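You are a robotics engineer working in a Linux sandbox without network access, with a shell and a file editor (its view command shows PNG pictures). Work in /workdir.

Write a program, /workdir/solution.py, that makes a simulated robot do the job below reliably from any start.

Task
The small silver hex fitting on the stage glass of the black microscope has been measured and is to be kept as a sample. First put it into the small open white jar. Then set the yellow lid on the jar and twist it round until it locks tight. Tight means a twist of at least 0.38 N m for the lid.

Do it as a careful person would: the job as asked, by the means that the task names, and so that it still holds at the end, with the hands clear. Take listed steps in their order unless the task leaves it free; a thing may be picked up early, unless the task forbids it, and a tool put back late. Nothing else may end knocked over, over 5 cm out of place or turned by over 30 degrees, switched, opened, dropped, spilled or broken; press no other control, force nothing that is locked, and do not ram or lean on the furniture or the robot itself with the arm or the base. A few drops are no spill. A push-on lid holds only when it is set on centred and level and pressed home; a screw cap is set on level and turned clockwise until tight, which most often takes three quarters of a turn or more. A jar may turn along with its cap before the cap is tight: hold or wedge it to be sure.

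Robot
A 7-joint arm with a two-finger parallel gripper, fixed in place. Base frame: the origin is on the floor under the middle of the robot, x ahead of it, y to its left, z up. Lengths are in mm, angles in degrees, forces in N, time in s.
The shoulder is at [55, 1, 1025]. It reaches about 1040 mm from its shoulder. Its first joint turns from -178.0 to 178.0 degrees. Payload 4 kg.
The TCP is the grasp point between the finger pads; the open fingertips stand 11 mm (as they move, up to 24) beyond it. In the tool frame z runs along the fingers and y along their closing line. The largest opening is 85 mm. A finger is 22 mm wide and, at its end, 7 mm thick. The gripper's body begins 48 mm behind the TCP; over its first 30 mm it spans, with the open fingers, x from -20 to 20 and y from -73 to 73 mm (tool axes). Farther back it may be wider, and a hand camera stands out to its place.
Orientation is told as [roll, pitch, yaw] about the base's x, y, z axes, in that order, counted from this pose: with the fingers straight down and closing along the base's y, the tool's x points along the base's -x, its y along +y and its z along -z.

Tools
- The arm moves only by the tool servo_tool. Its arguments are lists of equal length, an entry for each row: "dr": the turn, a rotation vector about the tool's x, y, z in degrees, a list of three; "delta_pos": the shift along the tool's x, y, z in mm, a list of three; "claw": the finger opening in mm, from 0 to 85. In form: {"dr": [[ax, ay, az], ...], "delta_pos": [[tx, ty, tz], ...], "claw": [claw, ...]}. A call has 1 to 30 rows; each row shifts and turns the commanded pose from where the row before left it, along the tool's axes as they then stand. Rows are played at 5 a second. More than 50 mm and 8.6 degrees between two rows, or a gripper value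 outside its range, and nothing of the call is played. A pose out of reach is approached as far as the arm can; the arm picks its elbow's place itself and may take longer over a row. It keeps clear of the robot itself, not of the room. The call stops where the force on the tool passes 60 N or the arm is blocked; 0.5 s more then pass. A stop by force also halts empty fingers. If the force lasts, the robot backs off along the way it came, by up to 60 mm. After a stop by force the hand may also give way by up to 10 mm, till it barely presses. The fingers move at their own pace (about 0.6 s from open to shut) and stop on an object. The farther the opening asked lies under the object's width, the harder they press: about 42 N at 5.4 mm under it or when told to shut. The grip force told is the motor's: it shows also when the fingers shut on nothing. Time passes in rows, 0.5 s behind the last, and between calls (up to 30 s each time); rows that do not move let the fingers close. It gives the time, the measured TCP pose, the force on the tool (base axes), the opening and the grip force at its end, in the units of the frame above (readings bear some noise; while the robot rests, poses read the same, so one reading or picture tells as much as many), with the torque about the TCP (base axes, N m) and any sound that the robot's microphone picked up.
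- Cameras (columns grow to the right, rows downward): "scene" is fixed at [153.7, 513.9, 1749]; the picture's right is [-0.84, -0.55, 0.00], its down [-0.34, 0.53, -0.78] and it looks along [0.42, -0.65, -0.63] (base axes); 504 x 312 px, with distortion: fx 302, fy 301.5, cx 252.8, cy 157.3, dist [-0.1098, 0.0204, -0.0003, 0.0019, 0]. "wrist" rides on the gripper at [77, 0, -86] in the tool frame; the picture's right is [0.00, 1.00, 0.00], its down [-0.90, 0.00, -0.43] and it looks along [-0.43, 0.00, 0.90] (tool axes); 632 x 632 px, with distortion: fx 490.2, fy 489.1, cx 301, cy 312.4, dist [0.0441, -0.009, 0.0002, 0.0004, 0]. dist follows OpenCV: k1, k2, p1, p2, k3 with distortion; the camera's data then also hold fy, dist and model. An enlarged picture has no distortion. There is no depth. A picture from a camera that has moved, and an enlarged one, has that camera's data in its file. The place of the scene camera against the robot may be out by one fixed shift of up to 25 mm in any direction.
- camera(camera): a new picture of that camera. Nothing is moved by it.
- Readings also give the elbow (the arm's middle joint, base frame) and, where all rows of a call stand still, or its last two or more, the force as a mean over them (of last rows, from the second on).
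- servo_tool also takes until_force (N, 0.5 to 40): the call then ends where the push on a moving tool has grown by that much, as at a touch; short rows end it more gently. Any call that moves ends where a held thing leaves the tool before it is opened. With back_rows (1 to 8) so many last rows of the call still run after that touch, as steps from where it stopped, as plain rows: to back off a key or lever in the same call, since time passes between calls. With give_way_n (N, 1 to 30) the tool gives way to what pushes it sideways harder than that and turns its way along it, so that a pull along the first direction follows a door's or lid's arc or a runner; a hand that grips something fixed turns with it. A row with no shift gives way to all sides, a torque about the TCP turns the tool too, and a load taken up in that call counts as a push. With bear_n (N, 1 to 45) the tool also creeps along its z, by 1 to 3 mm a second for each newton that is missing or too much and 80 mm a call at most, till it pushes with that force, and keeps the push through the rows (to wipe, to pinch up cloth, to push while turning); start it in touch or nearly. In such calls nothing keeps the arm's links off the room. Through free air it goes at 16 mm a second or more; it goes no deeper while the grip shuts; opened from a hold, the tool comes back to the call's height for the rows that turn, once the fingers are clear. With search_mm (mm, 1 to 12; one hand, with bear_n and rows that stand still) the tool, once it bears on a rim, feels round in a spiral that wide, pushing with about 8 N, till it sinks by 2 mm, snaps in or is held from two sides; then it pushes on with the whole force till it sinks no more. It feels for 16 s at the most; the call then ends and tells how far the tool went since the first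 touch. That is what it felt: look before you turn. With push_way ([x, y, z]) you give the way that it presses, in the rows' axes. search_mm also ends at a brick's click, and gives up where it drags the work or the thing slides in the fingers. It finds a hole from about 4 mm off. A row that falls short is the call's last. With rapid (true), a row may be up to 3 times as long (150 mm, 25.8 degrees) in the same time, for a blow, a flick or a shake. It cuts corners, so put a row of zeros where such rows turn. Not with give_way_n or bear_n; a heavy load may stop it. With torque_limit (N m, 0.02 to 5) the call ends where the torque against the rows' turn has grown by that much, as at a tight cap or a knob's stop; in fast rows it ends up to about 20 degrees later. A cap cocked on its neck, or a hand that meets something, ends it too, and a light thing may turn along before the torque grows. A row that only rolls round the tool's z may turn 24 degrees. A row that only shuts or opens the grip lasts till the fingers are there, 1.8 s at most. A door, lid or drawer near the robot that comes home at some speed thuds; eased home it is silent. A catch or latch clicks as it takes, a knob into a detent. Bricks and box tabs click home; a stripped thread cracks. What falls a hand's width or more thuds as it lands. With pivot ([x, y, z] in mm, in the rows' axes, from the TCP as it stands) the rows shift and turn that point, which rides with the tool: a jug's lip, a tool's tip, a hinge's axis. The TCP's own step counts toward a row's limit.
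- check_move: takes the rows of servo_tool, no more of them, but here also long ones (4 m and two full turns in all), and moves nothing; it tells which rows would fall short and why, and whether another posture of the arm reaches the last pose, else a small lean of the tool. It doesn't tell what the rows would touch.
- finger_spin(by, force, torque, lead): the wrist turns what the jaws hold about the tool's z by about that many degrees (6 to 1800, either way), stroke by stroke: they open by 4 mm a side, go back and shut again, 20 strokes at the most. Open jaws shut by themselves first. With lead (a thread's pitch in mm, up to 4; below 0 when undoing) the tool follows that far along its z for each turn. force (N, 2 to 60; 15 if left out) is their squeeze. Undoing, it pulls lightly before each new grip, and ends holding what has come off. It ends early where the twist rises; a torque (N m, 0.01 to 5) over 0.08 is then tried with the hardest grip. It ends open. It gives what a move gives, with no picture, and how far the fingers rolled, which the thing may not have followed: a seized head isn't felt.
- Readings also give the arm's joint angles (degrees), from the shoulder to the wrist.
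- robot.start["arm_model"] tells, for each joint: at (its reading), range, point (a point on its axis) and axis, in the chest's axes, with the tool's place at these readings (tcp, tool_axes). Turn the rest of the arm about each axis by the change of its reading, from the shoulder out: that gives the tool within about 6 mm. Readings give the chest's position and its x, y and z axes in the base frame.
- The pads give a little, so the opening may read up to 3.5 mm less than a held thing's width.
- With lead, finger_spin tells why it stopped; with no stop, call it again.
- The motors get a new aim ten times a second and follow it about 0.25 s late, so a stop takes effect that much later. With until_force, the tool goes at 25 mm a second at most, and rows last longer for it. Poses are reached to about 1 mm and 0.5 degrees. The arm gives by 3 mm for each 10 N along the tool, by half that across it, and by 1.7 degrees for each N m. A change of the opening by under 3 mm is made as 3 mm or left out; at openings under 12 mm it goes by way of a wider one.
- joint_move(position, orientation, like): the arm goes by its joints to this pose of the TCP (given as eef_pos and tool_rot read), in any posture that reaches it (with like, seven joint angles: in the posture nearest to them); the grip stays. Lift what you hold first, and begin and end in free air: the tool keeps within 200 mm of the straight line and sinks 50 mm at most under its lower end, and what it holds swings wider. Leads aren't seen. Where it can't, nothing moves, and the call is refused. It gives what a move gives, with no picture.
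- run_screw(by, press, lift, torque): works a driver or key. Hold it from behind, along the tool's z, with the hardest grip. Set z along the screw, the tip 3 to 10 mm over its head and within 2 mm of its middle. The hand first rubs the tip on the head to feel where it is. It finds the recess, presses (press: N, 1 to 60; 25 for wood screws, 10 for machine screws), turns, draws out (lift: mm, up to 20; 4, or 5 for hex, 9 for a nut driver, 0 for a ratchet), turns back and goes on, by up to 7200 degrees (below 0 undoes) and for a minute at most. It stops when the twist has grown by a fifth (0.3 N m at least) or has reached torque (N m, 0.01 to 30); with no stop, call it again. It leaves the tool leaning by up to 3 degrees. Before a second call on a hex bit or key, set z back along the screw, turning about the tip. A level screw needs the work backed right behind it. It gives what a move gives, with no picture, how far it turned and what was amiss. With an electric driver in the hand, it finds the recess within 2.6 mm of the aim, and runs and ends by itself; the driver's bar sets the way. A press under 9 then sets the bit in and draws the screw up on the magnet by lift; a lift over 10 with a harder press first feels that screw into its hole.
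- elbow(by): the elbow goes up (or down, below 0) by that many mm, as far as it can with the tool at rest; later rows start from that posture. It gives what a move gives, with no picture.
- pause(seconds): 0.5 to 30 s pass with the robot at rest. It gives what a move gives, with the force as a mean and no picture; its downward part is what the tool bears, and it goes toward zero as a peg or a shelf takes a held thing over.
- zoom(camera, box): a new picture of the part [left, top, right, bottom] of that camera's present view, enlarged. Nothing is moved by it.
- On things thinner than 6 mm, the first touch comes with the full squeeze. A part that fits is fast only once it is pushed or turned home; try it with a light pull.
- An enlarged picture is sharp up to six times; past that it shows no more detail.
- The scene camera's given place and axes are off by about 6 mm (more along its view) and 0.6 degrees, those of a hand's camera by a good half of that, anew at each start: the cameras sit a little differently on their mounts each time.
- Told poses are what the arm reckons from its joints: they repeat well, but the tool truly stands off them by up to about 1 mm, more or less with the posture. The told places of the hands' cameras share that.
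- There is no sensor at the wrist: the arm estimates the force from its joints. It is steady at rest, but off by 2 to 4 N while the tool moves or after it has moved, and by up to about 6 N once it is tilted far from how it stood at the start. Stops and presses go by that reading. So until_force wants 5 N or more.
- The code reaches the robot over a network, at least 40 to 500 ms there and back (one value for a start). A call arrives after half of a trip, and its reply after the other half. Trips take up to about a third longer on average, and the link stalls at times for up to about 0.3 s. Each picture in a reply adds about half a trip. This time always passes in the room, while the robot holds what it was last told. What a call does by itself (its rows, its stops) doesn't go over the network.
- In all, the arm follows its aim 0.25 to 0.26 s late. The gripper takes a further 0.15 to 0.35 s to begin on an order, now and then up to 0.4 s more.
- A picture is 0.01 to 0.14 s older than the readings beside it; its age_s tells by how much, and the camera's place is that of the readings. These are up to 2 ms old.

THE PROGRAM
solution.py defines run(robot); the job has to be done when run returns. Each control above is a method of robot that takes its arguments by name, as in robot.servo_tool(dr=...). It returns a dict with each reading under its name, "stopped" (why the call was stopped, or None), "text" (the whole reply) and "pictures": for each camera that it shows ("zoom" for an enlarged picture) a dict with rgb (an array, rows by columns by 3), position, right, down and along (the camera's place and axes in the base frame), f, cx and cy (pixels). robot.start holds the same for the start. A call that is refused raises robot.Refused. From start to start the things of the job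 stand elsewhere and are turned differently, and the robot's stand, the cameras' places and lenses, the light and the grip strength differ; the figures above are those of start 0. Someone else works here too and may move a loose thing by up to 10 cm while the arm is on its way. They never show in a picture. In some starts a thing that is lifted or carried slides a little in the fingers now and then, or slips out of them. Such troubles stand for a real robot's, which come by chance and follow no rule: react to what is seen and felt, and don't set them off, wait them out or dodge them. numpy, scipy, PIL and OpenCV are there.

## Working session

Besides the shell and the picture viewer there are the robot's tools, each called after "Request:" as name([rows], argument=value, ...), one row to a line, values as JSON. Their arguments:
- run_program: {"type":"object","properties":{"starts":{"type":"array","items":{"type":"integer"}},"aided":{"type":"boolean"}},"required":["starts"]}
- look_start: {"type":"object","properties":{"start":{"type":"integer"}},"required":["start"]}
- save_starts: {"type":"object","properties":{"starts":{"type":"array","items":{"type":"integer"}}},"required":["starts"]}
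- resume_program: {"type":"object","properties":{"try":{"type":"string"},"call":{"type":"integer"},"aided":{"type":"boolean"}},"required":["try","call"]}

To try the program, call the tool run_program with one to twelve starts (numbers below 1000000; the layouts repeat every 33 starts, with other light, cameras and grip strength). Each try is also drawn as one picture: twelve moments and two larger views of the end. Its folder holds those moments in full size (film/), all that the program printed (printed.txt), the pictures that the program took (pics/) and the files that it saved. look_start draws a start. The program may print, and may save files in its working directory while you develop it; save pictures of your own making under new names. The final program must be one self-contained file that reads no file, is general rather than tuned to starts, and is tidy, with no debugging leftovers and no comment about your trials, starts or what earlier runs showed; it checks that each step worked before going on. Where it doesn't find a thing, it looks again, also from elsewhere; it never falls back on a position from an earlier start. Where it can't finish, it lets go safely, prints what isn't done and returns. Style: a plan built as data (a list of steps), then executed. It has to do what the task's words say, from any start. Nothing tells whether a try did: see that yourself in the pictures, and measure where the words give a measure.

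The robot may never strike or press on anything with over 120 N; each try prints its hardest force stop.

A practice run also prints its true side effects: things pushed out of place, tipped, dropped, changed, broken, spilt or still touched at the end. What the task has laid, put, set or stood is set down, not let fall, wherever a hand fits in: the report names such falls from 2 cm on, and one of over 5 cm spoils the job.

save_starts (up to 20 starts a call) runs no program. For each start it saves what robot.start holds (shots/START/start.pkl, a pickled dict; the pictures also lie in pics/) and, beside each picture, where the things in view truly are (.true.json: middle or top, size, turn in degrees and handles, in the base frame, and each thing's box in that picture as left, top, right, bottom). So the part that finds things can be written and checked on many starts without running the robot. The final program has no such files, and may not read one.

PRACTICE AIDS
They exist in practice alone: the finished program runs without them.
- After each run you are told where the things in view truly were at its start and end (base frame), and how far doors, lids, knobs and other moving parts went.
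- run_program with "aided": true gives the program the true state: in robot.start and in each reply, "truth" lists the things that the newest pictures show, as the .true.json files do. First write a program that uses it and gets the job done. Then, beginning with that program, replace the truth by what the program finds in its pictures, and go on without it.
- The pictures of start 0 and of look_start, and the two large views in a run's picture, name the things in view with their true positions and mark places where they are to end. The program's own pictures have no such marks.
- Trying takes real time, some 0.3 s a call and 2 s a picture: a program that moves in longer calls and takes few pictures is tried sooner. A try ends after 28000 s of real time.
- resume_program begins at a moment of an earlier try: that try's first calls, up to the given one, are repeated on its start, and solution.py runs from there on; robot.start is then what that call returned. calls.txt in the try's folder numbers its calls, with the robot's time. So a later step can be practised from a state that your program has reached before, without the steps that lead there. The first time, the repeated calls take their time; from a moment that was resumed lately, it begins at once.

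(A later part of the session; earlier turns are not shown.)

```bash
cd /workdir && ls && wc -l src/*.py dev/*.py dev/*.sh && cat src/a_geom.py src/b_arm.py
```

```text
dev
pics
runs
shots
solution.py
src
start0
tab.py
  203 src/a_geom.py
  137 src/b_arm.py
  295 src/c_view.py
  515 src/d_job.py
   96 dev/base.py
   14 dev/e1.py
   22 dev/e10.py
   19 dev/e11.py
    8 dev/e12.py
   12 dev/e13.py
   21 dev/e14.py
   27 dev/e15.py
   27 dev/e16.py
   13 dev/e2.py
   17 dev/e3.py
   30 dev/e4.py
   14 dev/e5.py
   10 dev/e6.py
    8 dev/e7.py
   19 dev/e8.py
   28 dev/e9.py
   56 dev/harness.py
   11 dev/lay.py
   14 dev/lib.py
   29 dev/lp.py
   24 dev/m1.py
   20 dev/m2.py
   12 dev/m3.py
   16 dev/m4.py
   16 dev/m5.py
   29 dev/m6.py
   19 dev/m7.py
   14 dev/mos.py
    9 dev/pv.py
   28 dev/t1.py
    9 dev/v1.py
   11 dev/v2.py
   19 dev/v3.py
   12 dev/v4.py
    3 dev/l.sh
    1 dev/lg.sh
    1 dev/mk.sh
 1888 total
"""Put the hex fitting from the microscope's stage glass into the jar and screw the yellow lid on tight.

Lengths are in mm, angles in degrees and forces in N. Everything is found with the cameras. One hand cannot
hold the jar and turn the lid, so for the last twist the jar is wedged between the counter and the side of
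the microscope's base, and afterwards it is put back where it stood.
"""
import functools
import itertools
from collections import namedtuple

import cv2
import numpy as np
from scipy.ndimage import map_coordinates
from scipy.optimize import least_squares
from scipy.spatial.transform import Rotation

# The workplace and the things, heights above the floor.
COUNTER_Z = 914.0
CLUTTER_Z = COUNTER_Z + 65        # nothing loose on the counter is taller
GLASS_Z, GLASS_HALF = 1140.0, 75.0
BASE_SIDE = 178.0                 # from the lens axis to the side of the microscope's base
COUNTER_EDGE = -264.0             # from the lens axis to the counter's front edge
JAR_R, NECK_R, MOUTH_R, RIM_Z = 28.0, 21.0, 18.0, COUNTER_Z + 58
LID_R, LID_H, CAPPED_Z = 23.5, 15.0, COUNTER_Z + 62
HEX_R, HEX_H, STUB_R, BORE_R, FITTING_H = 15.0, 11.0, 10.0, 4.7, 30.0
COUNTER_SPOTS = [(-110, 400), (-110, 620), (-140, 260), (90, 420), (-140, 820)]     # in the microscope's frame

# The hand.
CAMERA, CAMERA_AIM = np.array([77.0, 0.0, -86.0]), np.array([-0.43, 0.0, 0.90])
GIVE = np.array([0.15, 0.15, 0.3])            # mm for each N along the tool's axes

# How things are handled.
GRIP_ON_STUB = 25.0               # above the fitting's foot
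SINK = 9.0                        # how deep the fitting's foot is in the jar's mouth when the fingers open
LID_GRIP_Z = COUNTER_Z + 22
SIDE_GRIP_Z, SIDE_TILT, LIFT = COUNTER_Z + 56.5, 70.0, 20.0
THREAD = 760.0                    # a turn that finds the thread's start and runs the lid down it
STROKE = (33.0, 15.0)             # the hand's heading off square to the base's side, before and after a twist
WEDGE_FORCE = np.array([12.0, 35.0, 35.0])    # on the hand, in the microscope's frame
WEDGE_GIVE = np.array([0.45, 0.6, 0.5])       # mm for each N
TIGHT = 0.38                      # N m
ATTEMPTS = 3

# The microscope and its surroundings in its own frame: x toward the wall, y to the left.
BOXES = np.array([
    (-118, 118, -210, 210, 1080, 1140),       # stage
    (-135, 135, -135, 135, 1005, 1080),       # cross slide
    (-140, 295, -178, 178, 914, 1012),        # base
    (-228, -118, -112, -12, 1012, 1112),      # feed screw
    (-172, -137, 88, 134, 952, 1004),         # lamp dial
    (35, 155, -48, 48, 1310, 1900),           # head
    (148, 285, -75, 75, 1005, 1900),          # column
    (-150, 330, -900, -215, 914, 1200),       # readout
    (60, 330, -900, -150, 1200, 1900),        # monitor
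    (300, 900, -2000, 2000, 0, 3000),         # wall
], float)
POSTS = [(42.0, 1260.0, 1293.0), (35.0, 1290.0, 1900.0)]     # ring light and lens: radius, bottom, top

UP = np.array([0.0, 0.0, 1.0])
TOOL_AT_ZERO = np.diag([-1.0, 1.0, -1.0])
Pose = namedtuple("Pose", "p R")


class Setback(Exception):
    """A step did not work this time."""


def unit(v):
    return np.asarray(v, float) / np.linalg.norm(v)


def wrap(angle, period=360.0):
    return (angle + period / 2) % period - period / 2


def toward(heading):
    return np.array([np.cos(np.radians(heading)), np.sin(np.radians(heading)), 0.0])


def bearing(v):
    return float(np.degrees(np.arctan2(v[1], v[0])))


def at(p, z):
    return np.array([p[0], p[1], z], float)


def at_level(places, z):
    flat = places.reshape(-1, 2)
    return np.column_stack([flat, np.full(len(flat), z)])


def apart(p, q):
    return float(np.hypot(p[0] - q[0], p[1] - q[1]))


def turned(degrees):
    """The matrix of a rotation vector."""
    return Rotation.from_rotvec(degrees, degrees=True).as_matrix()


def turn_between(R0, R1):
    """The rotation vector from R0 to R1 in the axes of R0."""
    return Rotation.from_matrix(R0.T @ R1).as_rotvec(degrees=True)


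def tool(heading, tilt=0.0):
    """Tool axes with the fingers raised by tilt toward the heading, closing level, the camera on top."""
    ahead, s, c = toward(heading), np.sin(np.radians(tilt)), np.cos(np.radians(tilt))
    x, z = ahead * c + UP * s, ahead * s - UP * c
    return np.column_stack([x, np.cross(z, x), z])


def heading_of(R):
    return bearing(np.cross(UP, R[:, 1]))


def shifted(pose, by):
    return Pose(pose.p + by, pose.R)


def between(a, b, step, angle):
    """Evenly spaced poses on the straight way from a (left out) to b."""
    turn = turn_between(a.R, b.R)
    n = int(max(1, np.ceil(np.linalg.norm(b.p - a.p) / step), np.ceil(np.linalg.norm(turn) / angle)))
    return [Pose(a.p + (b.p - a.p) * k / n, a.R @ turned(turn * k / n)) for k in range(1, n + 1)]


def along(corners, step, angle):
    return [pose for a, b in zip(corners, corners[1:]) for pose in between(a, b, step, angle)]


def moved_with(hand, then, thing):
    """Where a thing is that lay so when the hand, which has held it since, was at the pose then."""
    turn = hand.R @ then.R.T
    return Pose(hand.p + turn @ (thing.p - then.p), turn @ thing.R)


def standing(hand, thing, place):
    """The pose of the hand that stands the thing in it upright at this place."""
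    turn = Rotation.align_vectors([UP], [thing.R[:, 2]])[0].as_matrix()
    return Pose(place + turn @ (hand.p - thing.p), turn @ hand.R)


def circle(radius, n=48):
    a = np.linspace(0, 2 * np.pi, n, endpoint=False)
    return radius * np.column_stack([np.cos(a), np.sin(a), np.zeros(n)])


def box_edges(*spans):
    axes = [np.linspace(lo, hi, int(abs(hi - lo) / 12) + 2) for lo, hi in spans]
    return [p for p in itertools.product(*axes) if sum(v in span for v, span in zip(p, spans)) >= 2]


def finger_parts(opening):
    """Points on the edges of each finger's pad and links, in the tool frame."""
    half, tip = opening / 2, 24 - opening ** 2 / 560
    parts = [((-11, 11), (half, half + 9), (tip - 40, tip)),
             ((-14, 14), (half + 3, half + 26), (tip - 62, tip - 36)),
             ((-18, 18), (half / 2 + 12, half / 2 + 52), (-80, tip - 62))]
    return [np.array(box_edges(*part)) * (1, side, 1) for part in parts for side in (-1, 1)]


@functools.cache
def hand_points(opening):
    """Points on the outside of the hand, its camera and the wrist, in the tool frame; with no opening, no fingers."""
    camera = [(x, y, z) for x, z in ((77, -115), (88, -109), (99, -103), (93, -93), (87, -84), (66, -95))
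              for y in (-14, 0, 14)]
    housings = box_edges((-55, -32), (-20, 20), (-122, -85)) + box_edges((35, 81), (-51, 51), (-167, -140))
    wrist = [circle(38 if z > -250 else 48, 16) + z * UP for z in range(-350, -70, 25)]
    return np.vstack([camera, housings] + wrist + (finger_parts(opening) if opening else []))


class Site:
    """The microscope's frame and the room that it leaves."""

    def __init__(self, centre, yaw):
        self.origin, self.yaw, self.axes = at(centre, 0), yaw, turned(UP * yaw)

    def local(self, points):
        return (points - self.origin) @ self.axes

    def point(self, x, y, z):
        return self.origin + self.axes @ (x, y, z)

    def distance(self, points):
        """How far each point is from the microscope."""
        p = self.local(points)
        out = np.maximum(BOXES[:, 0::2] - p[..., None, :], p[..., None, :] - BOXES[:, 1::2])
        gaps = [np.linalg.norm(np.maximum(out, 0), axis=-1).min(-1)]
        r, z = np.hypot(p[..., 0], p[..., 1]), p[..., 2]
        gaps += [np.hypot(np.maximum(r - radius, 0), z - np.clip(z, lo, hi)) for radius, lo, hi in POSTS]
        return np.min(gaps, axis=0)

    def clearance(self, poses, opening, floor=-np.inf, jar=None):
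        """The least gap between the hand at these poses and the microscope, a floor or the jar."""
        hand = hand_points(opening)
        points = np.vstack([pose.p + hand @ pose.R.T for pose in poses])
        gaps = [self.distance(points), points[:, 2] - floor]
        if jar is not None:
            beside = np.hypot(*(points - jar)[:, :2].T) - JAR_R
            gaps.append(np.hypot(np.maximum(beside, 0), np.maximum(points[:, 2] - CAPPED_Z, 0)))
        return float(np.min(gaps))


class Kinematics:
    """The arm's geometry, from the model that the robot tells."""

    def __init__(self, start):
        model, chest = start["arm_model"], np.array(start["chest position"])
        self.angles, self.limits = np.array(model["at"]), np.array(model["range"], float)
        self.points = np.array(model["point"]) + chest
        self.axes = np.array([unit(axis) for axis in model["axis"]])
        self.tcp = Pose(np.array(model["tcp"]) + chest, np.array(model["tool_axes"]).T)
        self.shoulder = at(self.points[0], self.points[1][2])
        self.upper_arm = float(np.linalg.norm(self.points[3] - self.points[1]))
        self.forearm = float(np.linalg.norm(self.points[5] - self.points[3]))
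        self.hand_length = float((self.tcp.p - self.points[5]) @ self.tcp.R[:, 2])

    def pose(self, joints):
        R, shift = np.eye(3), np.zeros(3)
        for turn, point in zip(turned(self.axes * (joints - self.angles)[:, None]), self.points):
            shift, R = shift + R @ (point - turn @ point), R @ turn
        return Pose(R @ self.tcp.p + shift, R @ self.tcp.R)

    def wrist(self, pose):
        return pose.p - self.hand_length * pose.R[:, 2] - self.shoulder

    def posture(self, pose):
        """The joint angles that reach the pose with the elbow up and the wrist bent forward."""
        wrist, upper, fore = self.wrist(pose), self.upper_arm, self.forearm
        elbow = np.arccos(np.clip((wrist @ wrist - upper ** 2 - fore ** 2) / (2 * upper * fore), -1, 1))
        lean = np.arctan2(np.hypot(*wrist[:2]), wrist[2]) - np.arctan2(fore * np.sin(elbow), upper + fore * np.cos(elbow))
        lean, elbow = np.degrees([lean, elbow])
        hand = (turned(UP * bearing(wrist)) @ turned((0, lean + elbow, 0))).T @ pose.R
        return np.array([bearing(wrist), lean, 0, elbow, -bearing(hand[:, 2]), np.degrees(np.arccos(hand[2, 2])),
                         bearing(hand[2])])

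    def reaches(self, pose):
        joints = self.posture(pose)
        return joints[3] > 15 and np.all((self.limits[:, 0] + 2 < joints) & (joints < self.limits[:, 1] - 2))

    def ease(self, pose):
        """Up to 1 where the arm holds this pose freely; below 0 where it is stretched, folded or locked straight."""
        wrist, joints = self.wrist(pose), self.posture(pose)
        slack = self.upper_arm + self.forearm - np.linalg.norm(wrist)
        spare = np.minimum(joints - self.limits[:, 0], self.limits[:, 1] - joints).min()
        return min(1, (slack - 8) / 70, (np.hypot(*wrist[:2]) - 100) / 80, (joints[5] - 10) / 25, (spare - 3) / 12)

    def path(self, start, end):
        """The tool's poses while the joints turn evenly from one posture to another."""
        return [self.pose(joints) for joints in np.linspace(start, end, 25)]


class Arm:
    """Moves of the tool to poses in the base frame."""

    def __init__(self, robot):
        self.robot, self.reading, self.claw = robot, robot.start, 85.0
        self.kinematics = Kinematics(robot.start)

    @property
    def pose(self):
        turn = Rotation.from_euler("xyz", self.reading["tool_rot"], degrees=True).as_matrix()
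        return Pose(np.array(self.reading["eef_pos"], float), turn @ TOOL_AT_ZERO)

    @property
    def joints(self):
        return np.array(self.reading["joint angles"], float)

    @property
    def force(self):
        return np.array(self.reading.get("mean force", self.reading["wrist_force"]), float)

    @property
    def torque(self):
        return np.array(self.reading["ft_torque"], float)

    @property
    def gap(self):
        return self.reading["finger_gap"]

    def rows(self, poses):
        pairs = list(zip([self.pose] + poses, poses))
        return {"dr": [turn_between(a.R, b.R).tolist() for a, b in pairs],
                "delta_pos": [(a.R.T @ (b.p - a.p)).tolist() for a, b in pairs],
                "claw": [float(self.claw)] * len(pairs)}

    def play(self, poses, **options):
        """Play one row for each pose; tells why the arm stopped early, or None."""
        rows = self.rows(poses)
        for first in range(0, len(poses), 30):
            self.reading = self.robot.servo_tool(**{k: v[first:first + 30] for k, v in rows.items()}, **options)
            if self.reading["stopped"]:
                return self.reading["stopped"]
        return None

    def can_reach(self, goals):
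        return "would fall short" not in self.robot.check_move(**self.rows(along([self.pose] + goals, 400, 60)))

    def move(self, *goals, step=30.0, **options):
        """Go straight from goal to goal; it is a setback not to arrive."""
        poses = []
        for a, b in zip((self.pose,) + goals, goals):
            poses += between(a, b, step, 7.0) + [b]
        stopped = self.play(poses[:-1], **options)
        if stopped or np.linalg.norm(self.pose.p - goals[-1].p) > 8:
            raise Setback(f"the arm did not get there ({stopped or 'out of reach'})")

    def settle(self, goal, **options):
        """Go to the goal, and once more if much error is left."""
        self.move(goal, **options)
        if np.linalg.norm(self.pose.p - goal.p) > 1.2 or np.linalg.norm(turn_between(self.pose.R, goal.R)) > 1:
            self.move(goal, **options)

    def feel(self, by, force=6.0):
        """Creep along this shift; tells whether something was touched."""
        return bool(self.play(between(self.pose, shifted(self.pose, by), 2.0, 7.0), until_force=force))

    def grip(self, opening):
        self.claw = opening
        self.play([self.pose])

    def rest(self):
        self.play([self.pose] * 2)

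    def unload(self):
        """Give way to what the tool presses on, so that nothing springs when the fingers open."""
        for _ in range(3):
            if np.linalg.norm(self.force) > 6:
                force = self.pose.R.T @ self.force
                self.play(between(self.pose, shifted(self.pose, self.pose.R @ (force * GIVE)), 4.0, 7.0))

    def swing(self, pose):
        """Go by the joints to the pose."""
        angles = Rotation.from_matrix(pose.R @ TOOL_AT_ZERO).as_euler("xyz", degrees=True)
        self.reading = self.robot.joint_move(position=pose.p.tolist(), orientation=angles.tolist(),
                                             like=self.kinematics.posture(pose).tolist())
        if self.reading["stopped"]:
            raise Setback(f"the arm did not get there ({self.reading['stopped']})")
```

```bash
cd /workdir && cat src/c_view.py
```

```text
class View:
    """A picture and its camera. For the wrist camera, mount is its error in the tool frame: shift and turn."""

    def __init__(self, picture, hand=None, gap=None, mount=np.zeros(6)):
        self.picture, self.hand, self.gap = picture, hand, gap
        self.focal = np.array([picture["f"], picture.get("fy", picture["f"])])
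        self.middle = np.array([picture["cx"], picture["cy"]])
        self.lens = np.array(picture.get("dist", np.zeros(5)), float)
        self.remount(mount)
        rgb = picture["rgb"].astype(np.float32)
        self.light = np.log(rgb.mean(2) + 10)
        yellow = np.log((rgb[..., 1] + 10) / (rgb[..., 2] + 10))
        self.yellow = yellow - np.median(yellow)
        self.hidden = np.zeros(self.light.shape, np.float32)
        if hand is not None:
            for part in finger_parts(gap):
                outline = cv2.convexHull(self.project(hand.p + part @ hand.R.T).clip(-3000, 3000).astype(np.int32))
                cv2.fillConvexPoly(self.hidden, outline, np.nan)

    def remount(self, mount):
        self.position = np.array(self.picture["position"], float)
        self.axes = np.column_stack([self.picture[name] for name in ("right", "down", "along")])
        if self.hand is not None:
            self.position = self.position + self.hand.R @ mount[:3]
            self.axes = turned(self.hand.R @ mount[3:]) @ self.axes

    def project(self, points):
        ray = (points - self.position) @ self.axes
        x, y = np.moveaxis(np.clip(ray[..., :2] / np.maximum(ray[..., 2:], 1e-3), -9, 9), -1, 0)
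        k1, k2, p1, p2, _ = self.lens
        r2 = np.minimum(x * x + y * y, 1.6)
        gain = 1 + k1 * r2 + k2 * r2 * r2
        bent = np.stack([x * gain + 2 * p1 * x * y + p2 * (r2 + 2 * x * x),
                         y * gain + 2 * p2 * x * y + p1 * (r2 + 2 * y * y)], -1)
        return self.middle + self.focal * bent

    def on_level(self, pixels, z):
        """Where the rays of these pixels meet the level z."""
        flat = ((np.asarray(pixels, float) - self.middle) / self.focal).reshape(-1, 1, 2)
        flat = cv2.undistortPoints(flat, np.eye(3), self.lens)[:, 0]
        rays = np.column_stack([flat, np.ones(len(flat))]) @ self.axes.T
        return self.position + rays * (z - self.position[2]) / rays[:, 2:]

    def sample(self, image, points):
        """The image's values at these points of the room; NaN where they are out of sight."""
        u, v = np.moveaxis(self.project(points), -1, 0)
        return map_coordinates(image + self.hidden, [v, u], order=1, cval=np.nan)


def average(values, least=0.5):
    """The mean along the last axis of what is in sight; NaN where too little of it is."""
    seen = np.isfinite(values)
    mean = np.where(seen, values, 0).sum(-1) / np.maximum(seen.sum(-1), 1)
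    return np.where(seen.mean(-1) >= least, mean, np.nan)


def grid(centre, spans, steps):
    axes = [c + np.arange(-span, span + step / 2, step) for c, span, step in zip(centre, spans, steps)]
    return np.stack(np.meshgrid(*axes, indexing="ij"), -1)


def search(score, centre, spans, steps, refinements=0):
    """The best place on a grid, then on ever finer ones round it, and its score."""
    steps = np.array(steps, float)
    for _ in range(refinements + 1):
        places = grid(centre, spans, steps).reshape(-1, len(steps))
        scores = np.concatenate([score(places[k:k + 4000]) for k in range(0, len(places), 4000)])
        scores = np.nan_to_num(scores, nan=-9.0)
        centre, spans, steps = places[scores.argmax()], steps, steps / 3
    return centre, float(scores.max())


def placed(shape, places):
    """Copies of a shape's points at places (x, y) or (x, y, yaw)."""
    yaw = np.radians(places[:, 2:3]) if places.shape[1] > 2 else np.zeros((len(places), 1))
    c, s, (x, y, z) = np.cos(yaw), np.sin(yaw), shape.T
    return np.stack([places[:, :1] + c * x - s * y, places[:, 1:2] + s * x + c * y, z + 0 * c], -1)


def square(half, z, count):
    along = np.linspace(-0.85, 0.85, count) * GLASS_HALF
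    return np.array([p for a in along for side in (-half, half) for p in ((a, side, z), (side, a, z))])


def find_glass(view, shoulder):
    """The microscope's frame, from the light square of glass on the black stage; or None."""
    pane = at_level(grid((0, 0), (55, 55), (27.5, 27.5)), GLASS_Z)
    wings = at_level(grid((0, 0), (100, 195), (20, 15)), GLASS_Z)
    wings = wings[abs(wings[:, 1]) > 125]

    def light(shape, places):
        return view.sample(view.light, placed(shape, places))

    def contrast(places):
        glass, black = light(pane, places), light(square(97, GLASS_Z, 6), places)
        spread = sum(average(abs(part - average(part)[:, None])) for part in (glass, black))
        return average(glass, 0.7) - average(black, 0.7) - 1.5 * spread

    def edges(width):
        inside, outside = square(GLASS_HALF - width, GLASS_Z, 12), square(GLASS_HALF + width, GLASS_Z, 12)
        return lambda places: average(np.clip(light(inside, places) - light(outside, places), -0.6, 0.6), 0.8)

    place, score = search(contrast, (*shoulder[:2], 0), (1000, 1000, 30), (20, 20, 30))
    place, _ = search(edges(8), place, (28, 28, 45), (4, 4, 3))
    place, sharpness = search(edges(2.5), place, (8, 8, 4), (1.6, 1.6, 1), 2)
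    view.debug = (score, sharpness)
    if score < 0.25 or sharpness < 0.33:
        return None
    ahead = bearing(at(place, 0) - shoulder)
    ways = np.array([(*place[:2], ahead + wrap(place[2] + turn - ahead, 180)) for turn in (0, 90)])
    tone = np.nanmedian(light(square(97, GLASS_Z, 6), ways))
    unlike_stage = np.nan_to_num(average(np.minimum(abs(light(wings, ways) - tone), 0.7), 0.2), nan=0.3)
    view.debug += tuple(unlike_stage)
    way = ways[np.argmin(unlike_stage + 0.004 * abs(ways[:, 2] - ahead))]
    return Site(way[:2], way[2])


def find_jar(view, near, reach):
    """The middle of the open jar's rim, from the white rim, the dark mouth and the orange band; or None."""
    facing = bearing(view.position - near)
    front = circle(1.0, 24)[np.cos(np.radians(np.arange(24) * 15 - facing)) > 0.2]

    def ring(image, radius, places, count=24):
        return view.sample(image, placed(circle(radius, count) + UP * RIM_Z, places))

    def looks(places):
        mouth = average(ring(view.light, 19.5, places)) - average(ring(view.light, 11, places, 8))
        band = average(view.sample(view.yellow, placed(front * 22.5 + UP * (RIM_Z - 14), places)))
        band = band - average(ring(view.yellow, 16, places, 8))
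        return np.minimum(mouth, 2.5 * band)

    def rim(places):
        top = ring(view.light, 19.5, places, 60)
        return average(np.clip(2 * top - ring(view.light, 17.3, places, 60) - ring(view.light, 21.7, places, 60),
                               -0.8, 0.8), 0.3)

    place, score = search(looks, near[:2], (reach, reach), (2.5, 2.5))
    place, sharpness = search(rim, place, (5, 5), (0.8, 0.8), 2)
    view.debug = (score, sharpness)
    return at(place, RIM_Z) if score > 0.4 and sharpness > 0.25 else None


def lid_outline(view, middles, axis, width):
    """How sharply yellow ends at the outline of a lid with this axis, for each of these middles."""
    across = unit(np.cross(axis, view.axes[:, 0]))
    out = circle(1.0, 48) @ np.array([across, np.cross(axis, across), axis])
    facing = out @ (view.position - middles.mean(0)) > LID_R
    edge = middles[:, None] + np.where(facing, -LID_H / 2, LID_H / 2)[:, None] * axis
    inside, outside = (view.sample(view.yellow, edge + out * (LID_R + d)) for d in (-width, width))
    return average(np.clip(inside - outside, -0.7, 0.7), 0.35)


def find_lid(view, near, reach, top):
    """The middle of the lid, lying level with its top at this height; or None."""
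    def disc(places):
        inside = view.sample(view.yellow, placed(np.vstack([circle(17, 8), circle(7, 3)]) + UP * top, places))
        return average(np.minimum(inside, 0.8), 0.7)

    def outline(width):
        return lambda places: lid_outline(view, at_level(places, top - LID_H / 2), UP, width)

    place, yellow = search(disc, near[:2], (reach, reach), (5, 5))
    place, _ = search(outline(4), place, (20, 20), (2, 2))
    place, sharpness = search(outline(1.2), place, (4, 4), (0.8, 0.8), 2)
    view.debug = (yellow, sharpness)
    return at(place, top - LID_H / 2) if yellow > 0.5 and sharpness > 0.2 else None


def fitting_edges(axes, sight):
    """Points on the edges of a fitting with these axes that are seen from this direction, and the ways across
    the edges; the points are counted from the middle of its foot."""
    sight = axes.T @ unit(sight)
    corners, side = circle(HEX_R, 6), unit(np.cross(UP, sight) + 1e-6) * STUB_R
    lines = [(corners[k - 1] + z * UP, corners[k] + z * UP) for k in range(6) for z in (0, HEX_H)]
    lines += [(corner, corner + HEX_H * UP) for corner in corners]
    lines += [(s * side + z * UP, s * side + (z + 9) * UP) for s in (-1, 1) for z in (HEX_H, HEX_H + 9)]
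    points = [a + (b - a) * t for a, b in lines for t in (0.2, 0.4, 0.6, 0.8)]
    along = [b - a for a, b in lines for _ in range(4)]
    for radius, z, count in ((STUB_R - 0.3, FITTING_H, 24), (BORE_R, FITTING_H, 12), (STUB_R, HEX_H, 20),
                             (BORE_R, 0, 12)):
        points += list(circle(radius, count) + z * UP)
        along += list(np.cross(UP, circle(1, count)))
    points, across = np.array(points), np.cross(along, sight)
    ray = points[:, None] + np.arange(1, 36)[:, None] * sight
    flats = (ray @ (circle(1, 12)[1::2]).T).max(-1)
    radius, z = np.hypot(ray[..., 0], ray[..., 1]), ray[..., 2]
    solid = (z > 0.2) & ((flats < 12.7) & (z < HEX_H - 0.2) | (radius < STUB_R - 0.5) & (z < FITTING_H - 0.2))
    seen = ~solid.any(1)
    across = across / np.maximum(np.linalg.norm(across, axis=1, keepdims=True), 1e-6)
    return points[seen] @ axes.T, across[seen] @ axes.T


def fitting_outline(view, feet, axes, width):
    """How sharp the picture is along the edges of a fitting with these axes, for each of these feet."""
    points, across = fitting_edges(axes, view.position - feet.mean(0))
    one, other = (view.sample(view.light, feet[:, None] + points + d * across) for d in (-width, width))
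    return average(np.minimum(abs(one - other), 0.4), 0.4)


def fit_fitting(view, axes, foot, plane, reach, step, width, spins, refinements=0):
    """The best score and pose of a fitting, shifted from this foot in a plane and spun about its own axis."""
    fits = []
    for spin in spins:
        spun = axes @ turned(UP * spin)
        shift, score = search(lambda shifts: fitting_outline(view, foot + shifts @ plane, spun, width),
                              (0, 0), (reach, reach), (step, step), refinements)
        fits.append((score, Pose(foot + shift @ plane, spun)))
    return max(fits, key=lambda fit: fit[0])


def find_standing_fitting(view, near, reach):
    """The pose of the fitting's foot, standing on the level of near; or None."""
    level = np.eye(3)[:2]
    _, pose = fit_fitting(view, np.eye(3), near, level, reach, 2.0, 1.6, (0, 30))
    score, pose = fit_fitting(view, np.eye(3), pose.p, level, 4, 0.8, 0.8, range(0, 60, 10), 1)
    view.debug = (score,)
    return pose if score > 0.15 else None


def find_held_fitting(view, expected):
    """The pose of the fitting between the fingers, where it may have slid or swung from the expected one."""
    hand, grip = view.hand, expected.p + expected.R[:, 2] * GRIP_ON_STUB
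    plane, fits = hand.R[:, [0, 2]].T, []
    for swing in range(-30, 31, 5):
        axes = turned(hand.R[:, 1] * swing) @ expected.R
        for reach in (2, 10):
            score, pose = fit_fitting(view, axes, grip - axes[:, 2] * GRIP_ON_STUB, plane, reach, 1.0, 0.9, (0,))
            fits.append((score - 0.002 * abs(swing) - 0.003 * np.linalg.norm(pose.p - expected.p), pose))
    pose = max(fits, key=lambda fit: fit[0])[1]
    score, pose = fit_fitting(view, pose.R, pose.p, plane, 1.5, 0.5, 0.6, (-10, -5, 0, 5, 10))
    view.debug = (score,)
    return pose if score > 0.12 else None


def find_held_lid(view, expected):
    """The pose of the lid's middle between the fingers, where it may have slid or swung; or None."""
    plane, fits = view.hand.R[:, [0, 2]].T, []
    for swing in range(-24, 25, 2):
        axes = turned(view.hand.R[:, 1] * swing) @ expected.R

        def outline(width):
            return lambda shifts: lid_outline(view, expected.p + shifts @ plane, axes[:, 2], width)

        shift, _ = search(outline(1.5), (0, 0), (12, 12), (1, 1))
        shift, score = search(outline(0.6), shift, (2, 2), (0.4, 0.4))
        fits.append((score - 0.01 * abs(swing) - 0.01 * np.linalg.norm(shift),
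                     Pose(expected.p + shift @ plane, axes)))
    score, pose = max(fits, key=lambda fit: fit[0])
    view.debug = (score,)
    return pose if score > 0.2 else None


def jar_shows(view, rim):
    """Whether the jar's orange band shows where it would be with its rim there."""
    front = np.array([toward(bearing(view.position - rim) + a) for a in range(-40, 41, 5)])
    band = max(average(view.sample(view.yellow, rim + front * 22.5 - UP * drop), 0.2) for drop in range(10, 19))
    view.debug = (band,)
    return band > 0.3


def mount_error(views, centre):
    """The wrist camera's error on its mount, from how the counter's grain shifts between the views; or None."""
    spots = grid(centre[:2], (200, 200), (1, 1))
    ground = at_level(spots, COUNTER_Z).reshape(*spots.shape[:2], 3)
    maps = [view.sample(view.light - cv2.GaussianBlur(view.light, (0, 0), 12), ground) for view in views]
    pairs = []
    for (i, first), (j, second) in itertools.combinations(enumerate(maps), 2):
        ours, theirs = [], []
        for r, c in itertools.product(range(32, 370, 24), repeat=2):
            patch, field = first[r - 16:r + 17, c - 16:c + 17], second[r - 30:r + 31, c - 30:c + 31]
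            if np.isnan(patch).any() or np.isnan(field).any():
                continue
            match = cv2.matchTemplate(field, patch, cv2.TM_CCOEFF_NORMED)
            a, b = np.unravel_index(match.argmax(), match.shape)
            if match[a, b] > 0.7 and 0 < a < 28 and 0 < b < 28:
                shift = [(lo - hi) / (2 * (lo + hi - 2 * peak)) for lo, peak, hi in
                         (match[a - 1:a + 2, b], match[a, b - 1:b + 2])]
                ours.append(ground[r, c])
                theirs.append(ground[r, c] + (a - 14 + shift[0], b - 14 + shift[1], 0))
        if len(ours) >= 8:
            pairs.append((views[i], views[i].project(np.array(ours)), views[j], views[j].project(np.array(theirs))))

    def misfit(mount):
        for view in views:
            view.remount(mount)
        gaps = [(a.on_level(u, COUNTER_Z) - b.on_level(v, COUNTER_Z))[:, :2].ravel() for a, u, b, v in pairs]
        return np.concatenate(gaps + [mount * (0.1, 0.1, 0.1, 1, 1, 1)])

    if len(pairs) < 3:
        return None
    fit = least_squares(misfit, np.zeros(6), loss="cauchy", f_scale=0.7, x_scale=(1, 1, 1, 0.2, 0.2, 0.2))
    views[0].debug = (len(pairs), len(fit.fun), np.median(abs(fit.fun)))
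    return fit.x if np.median(abs(misfit(fit.x))) < 0.7 else None
```

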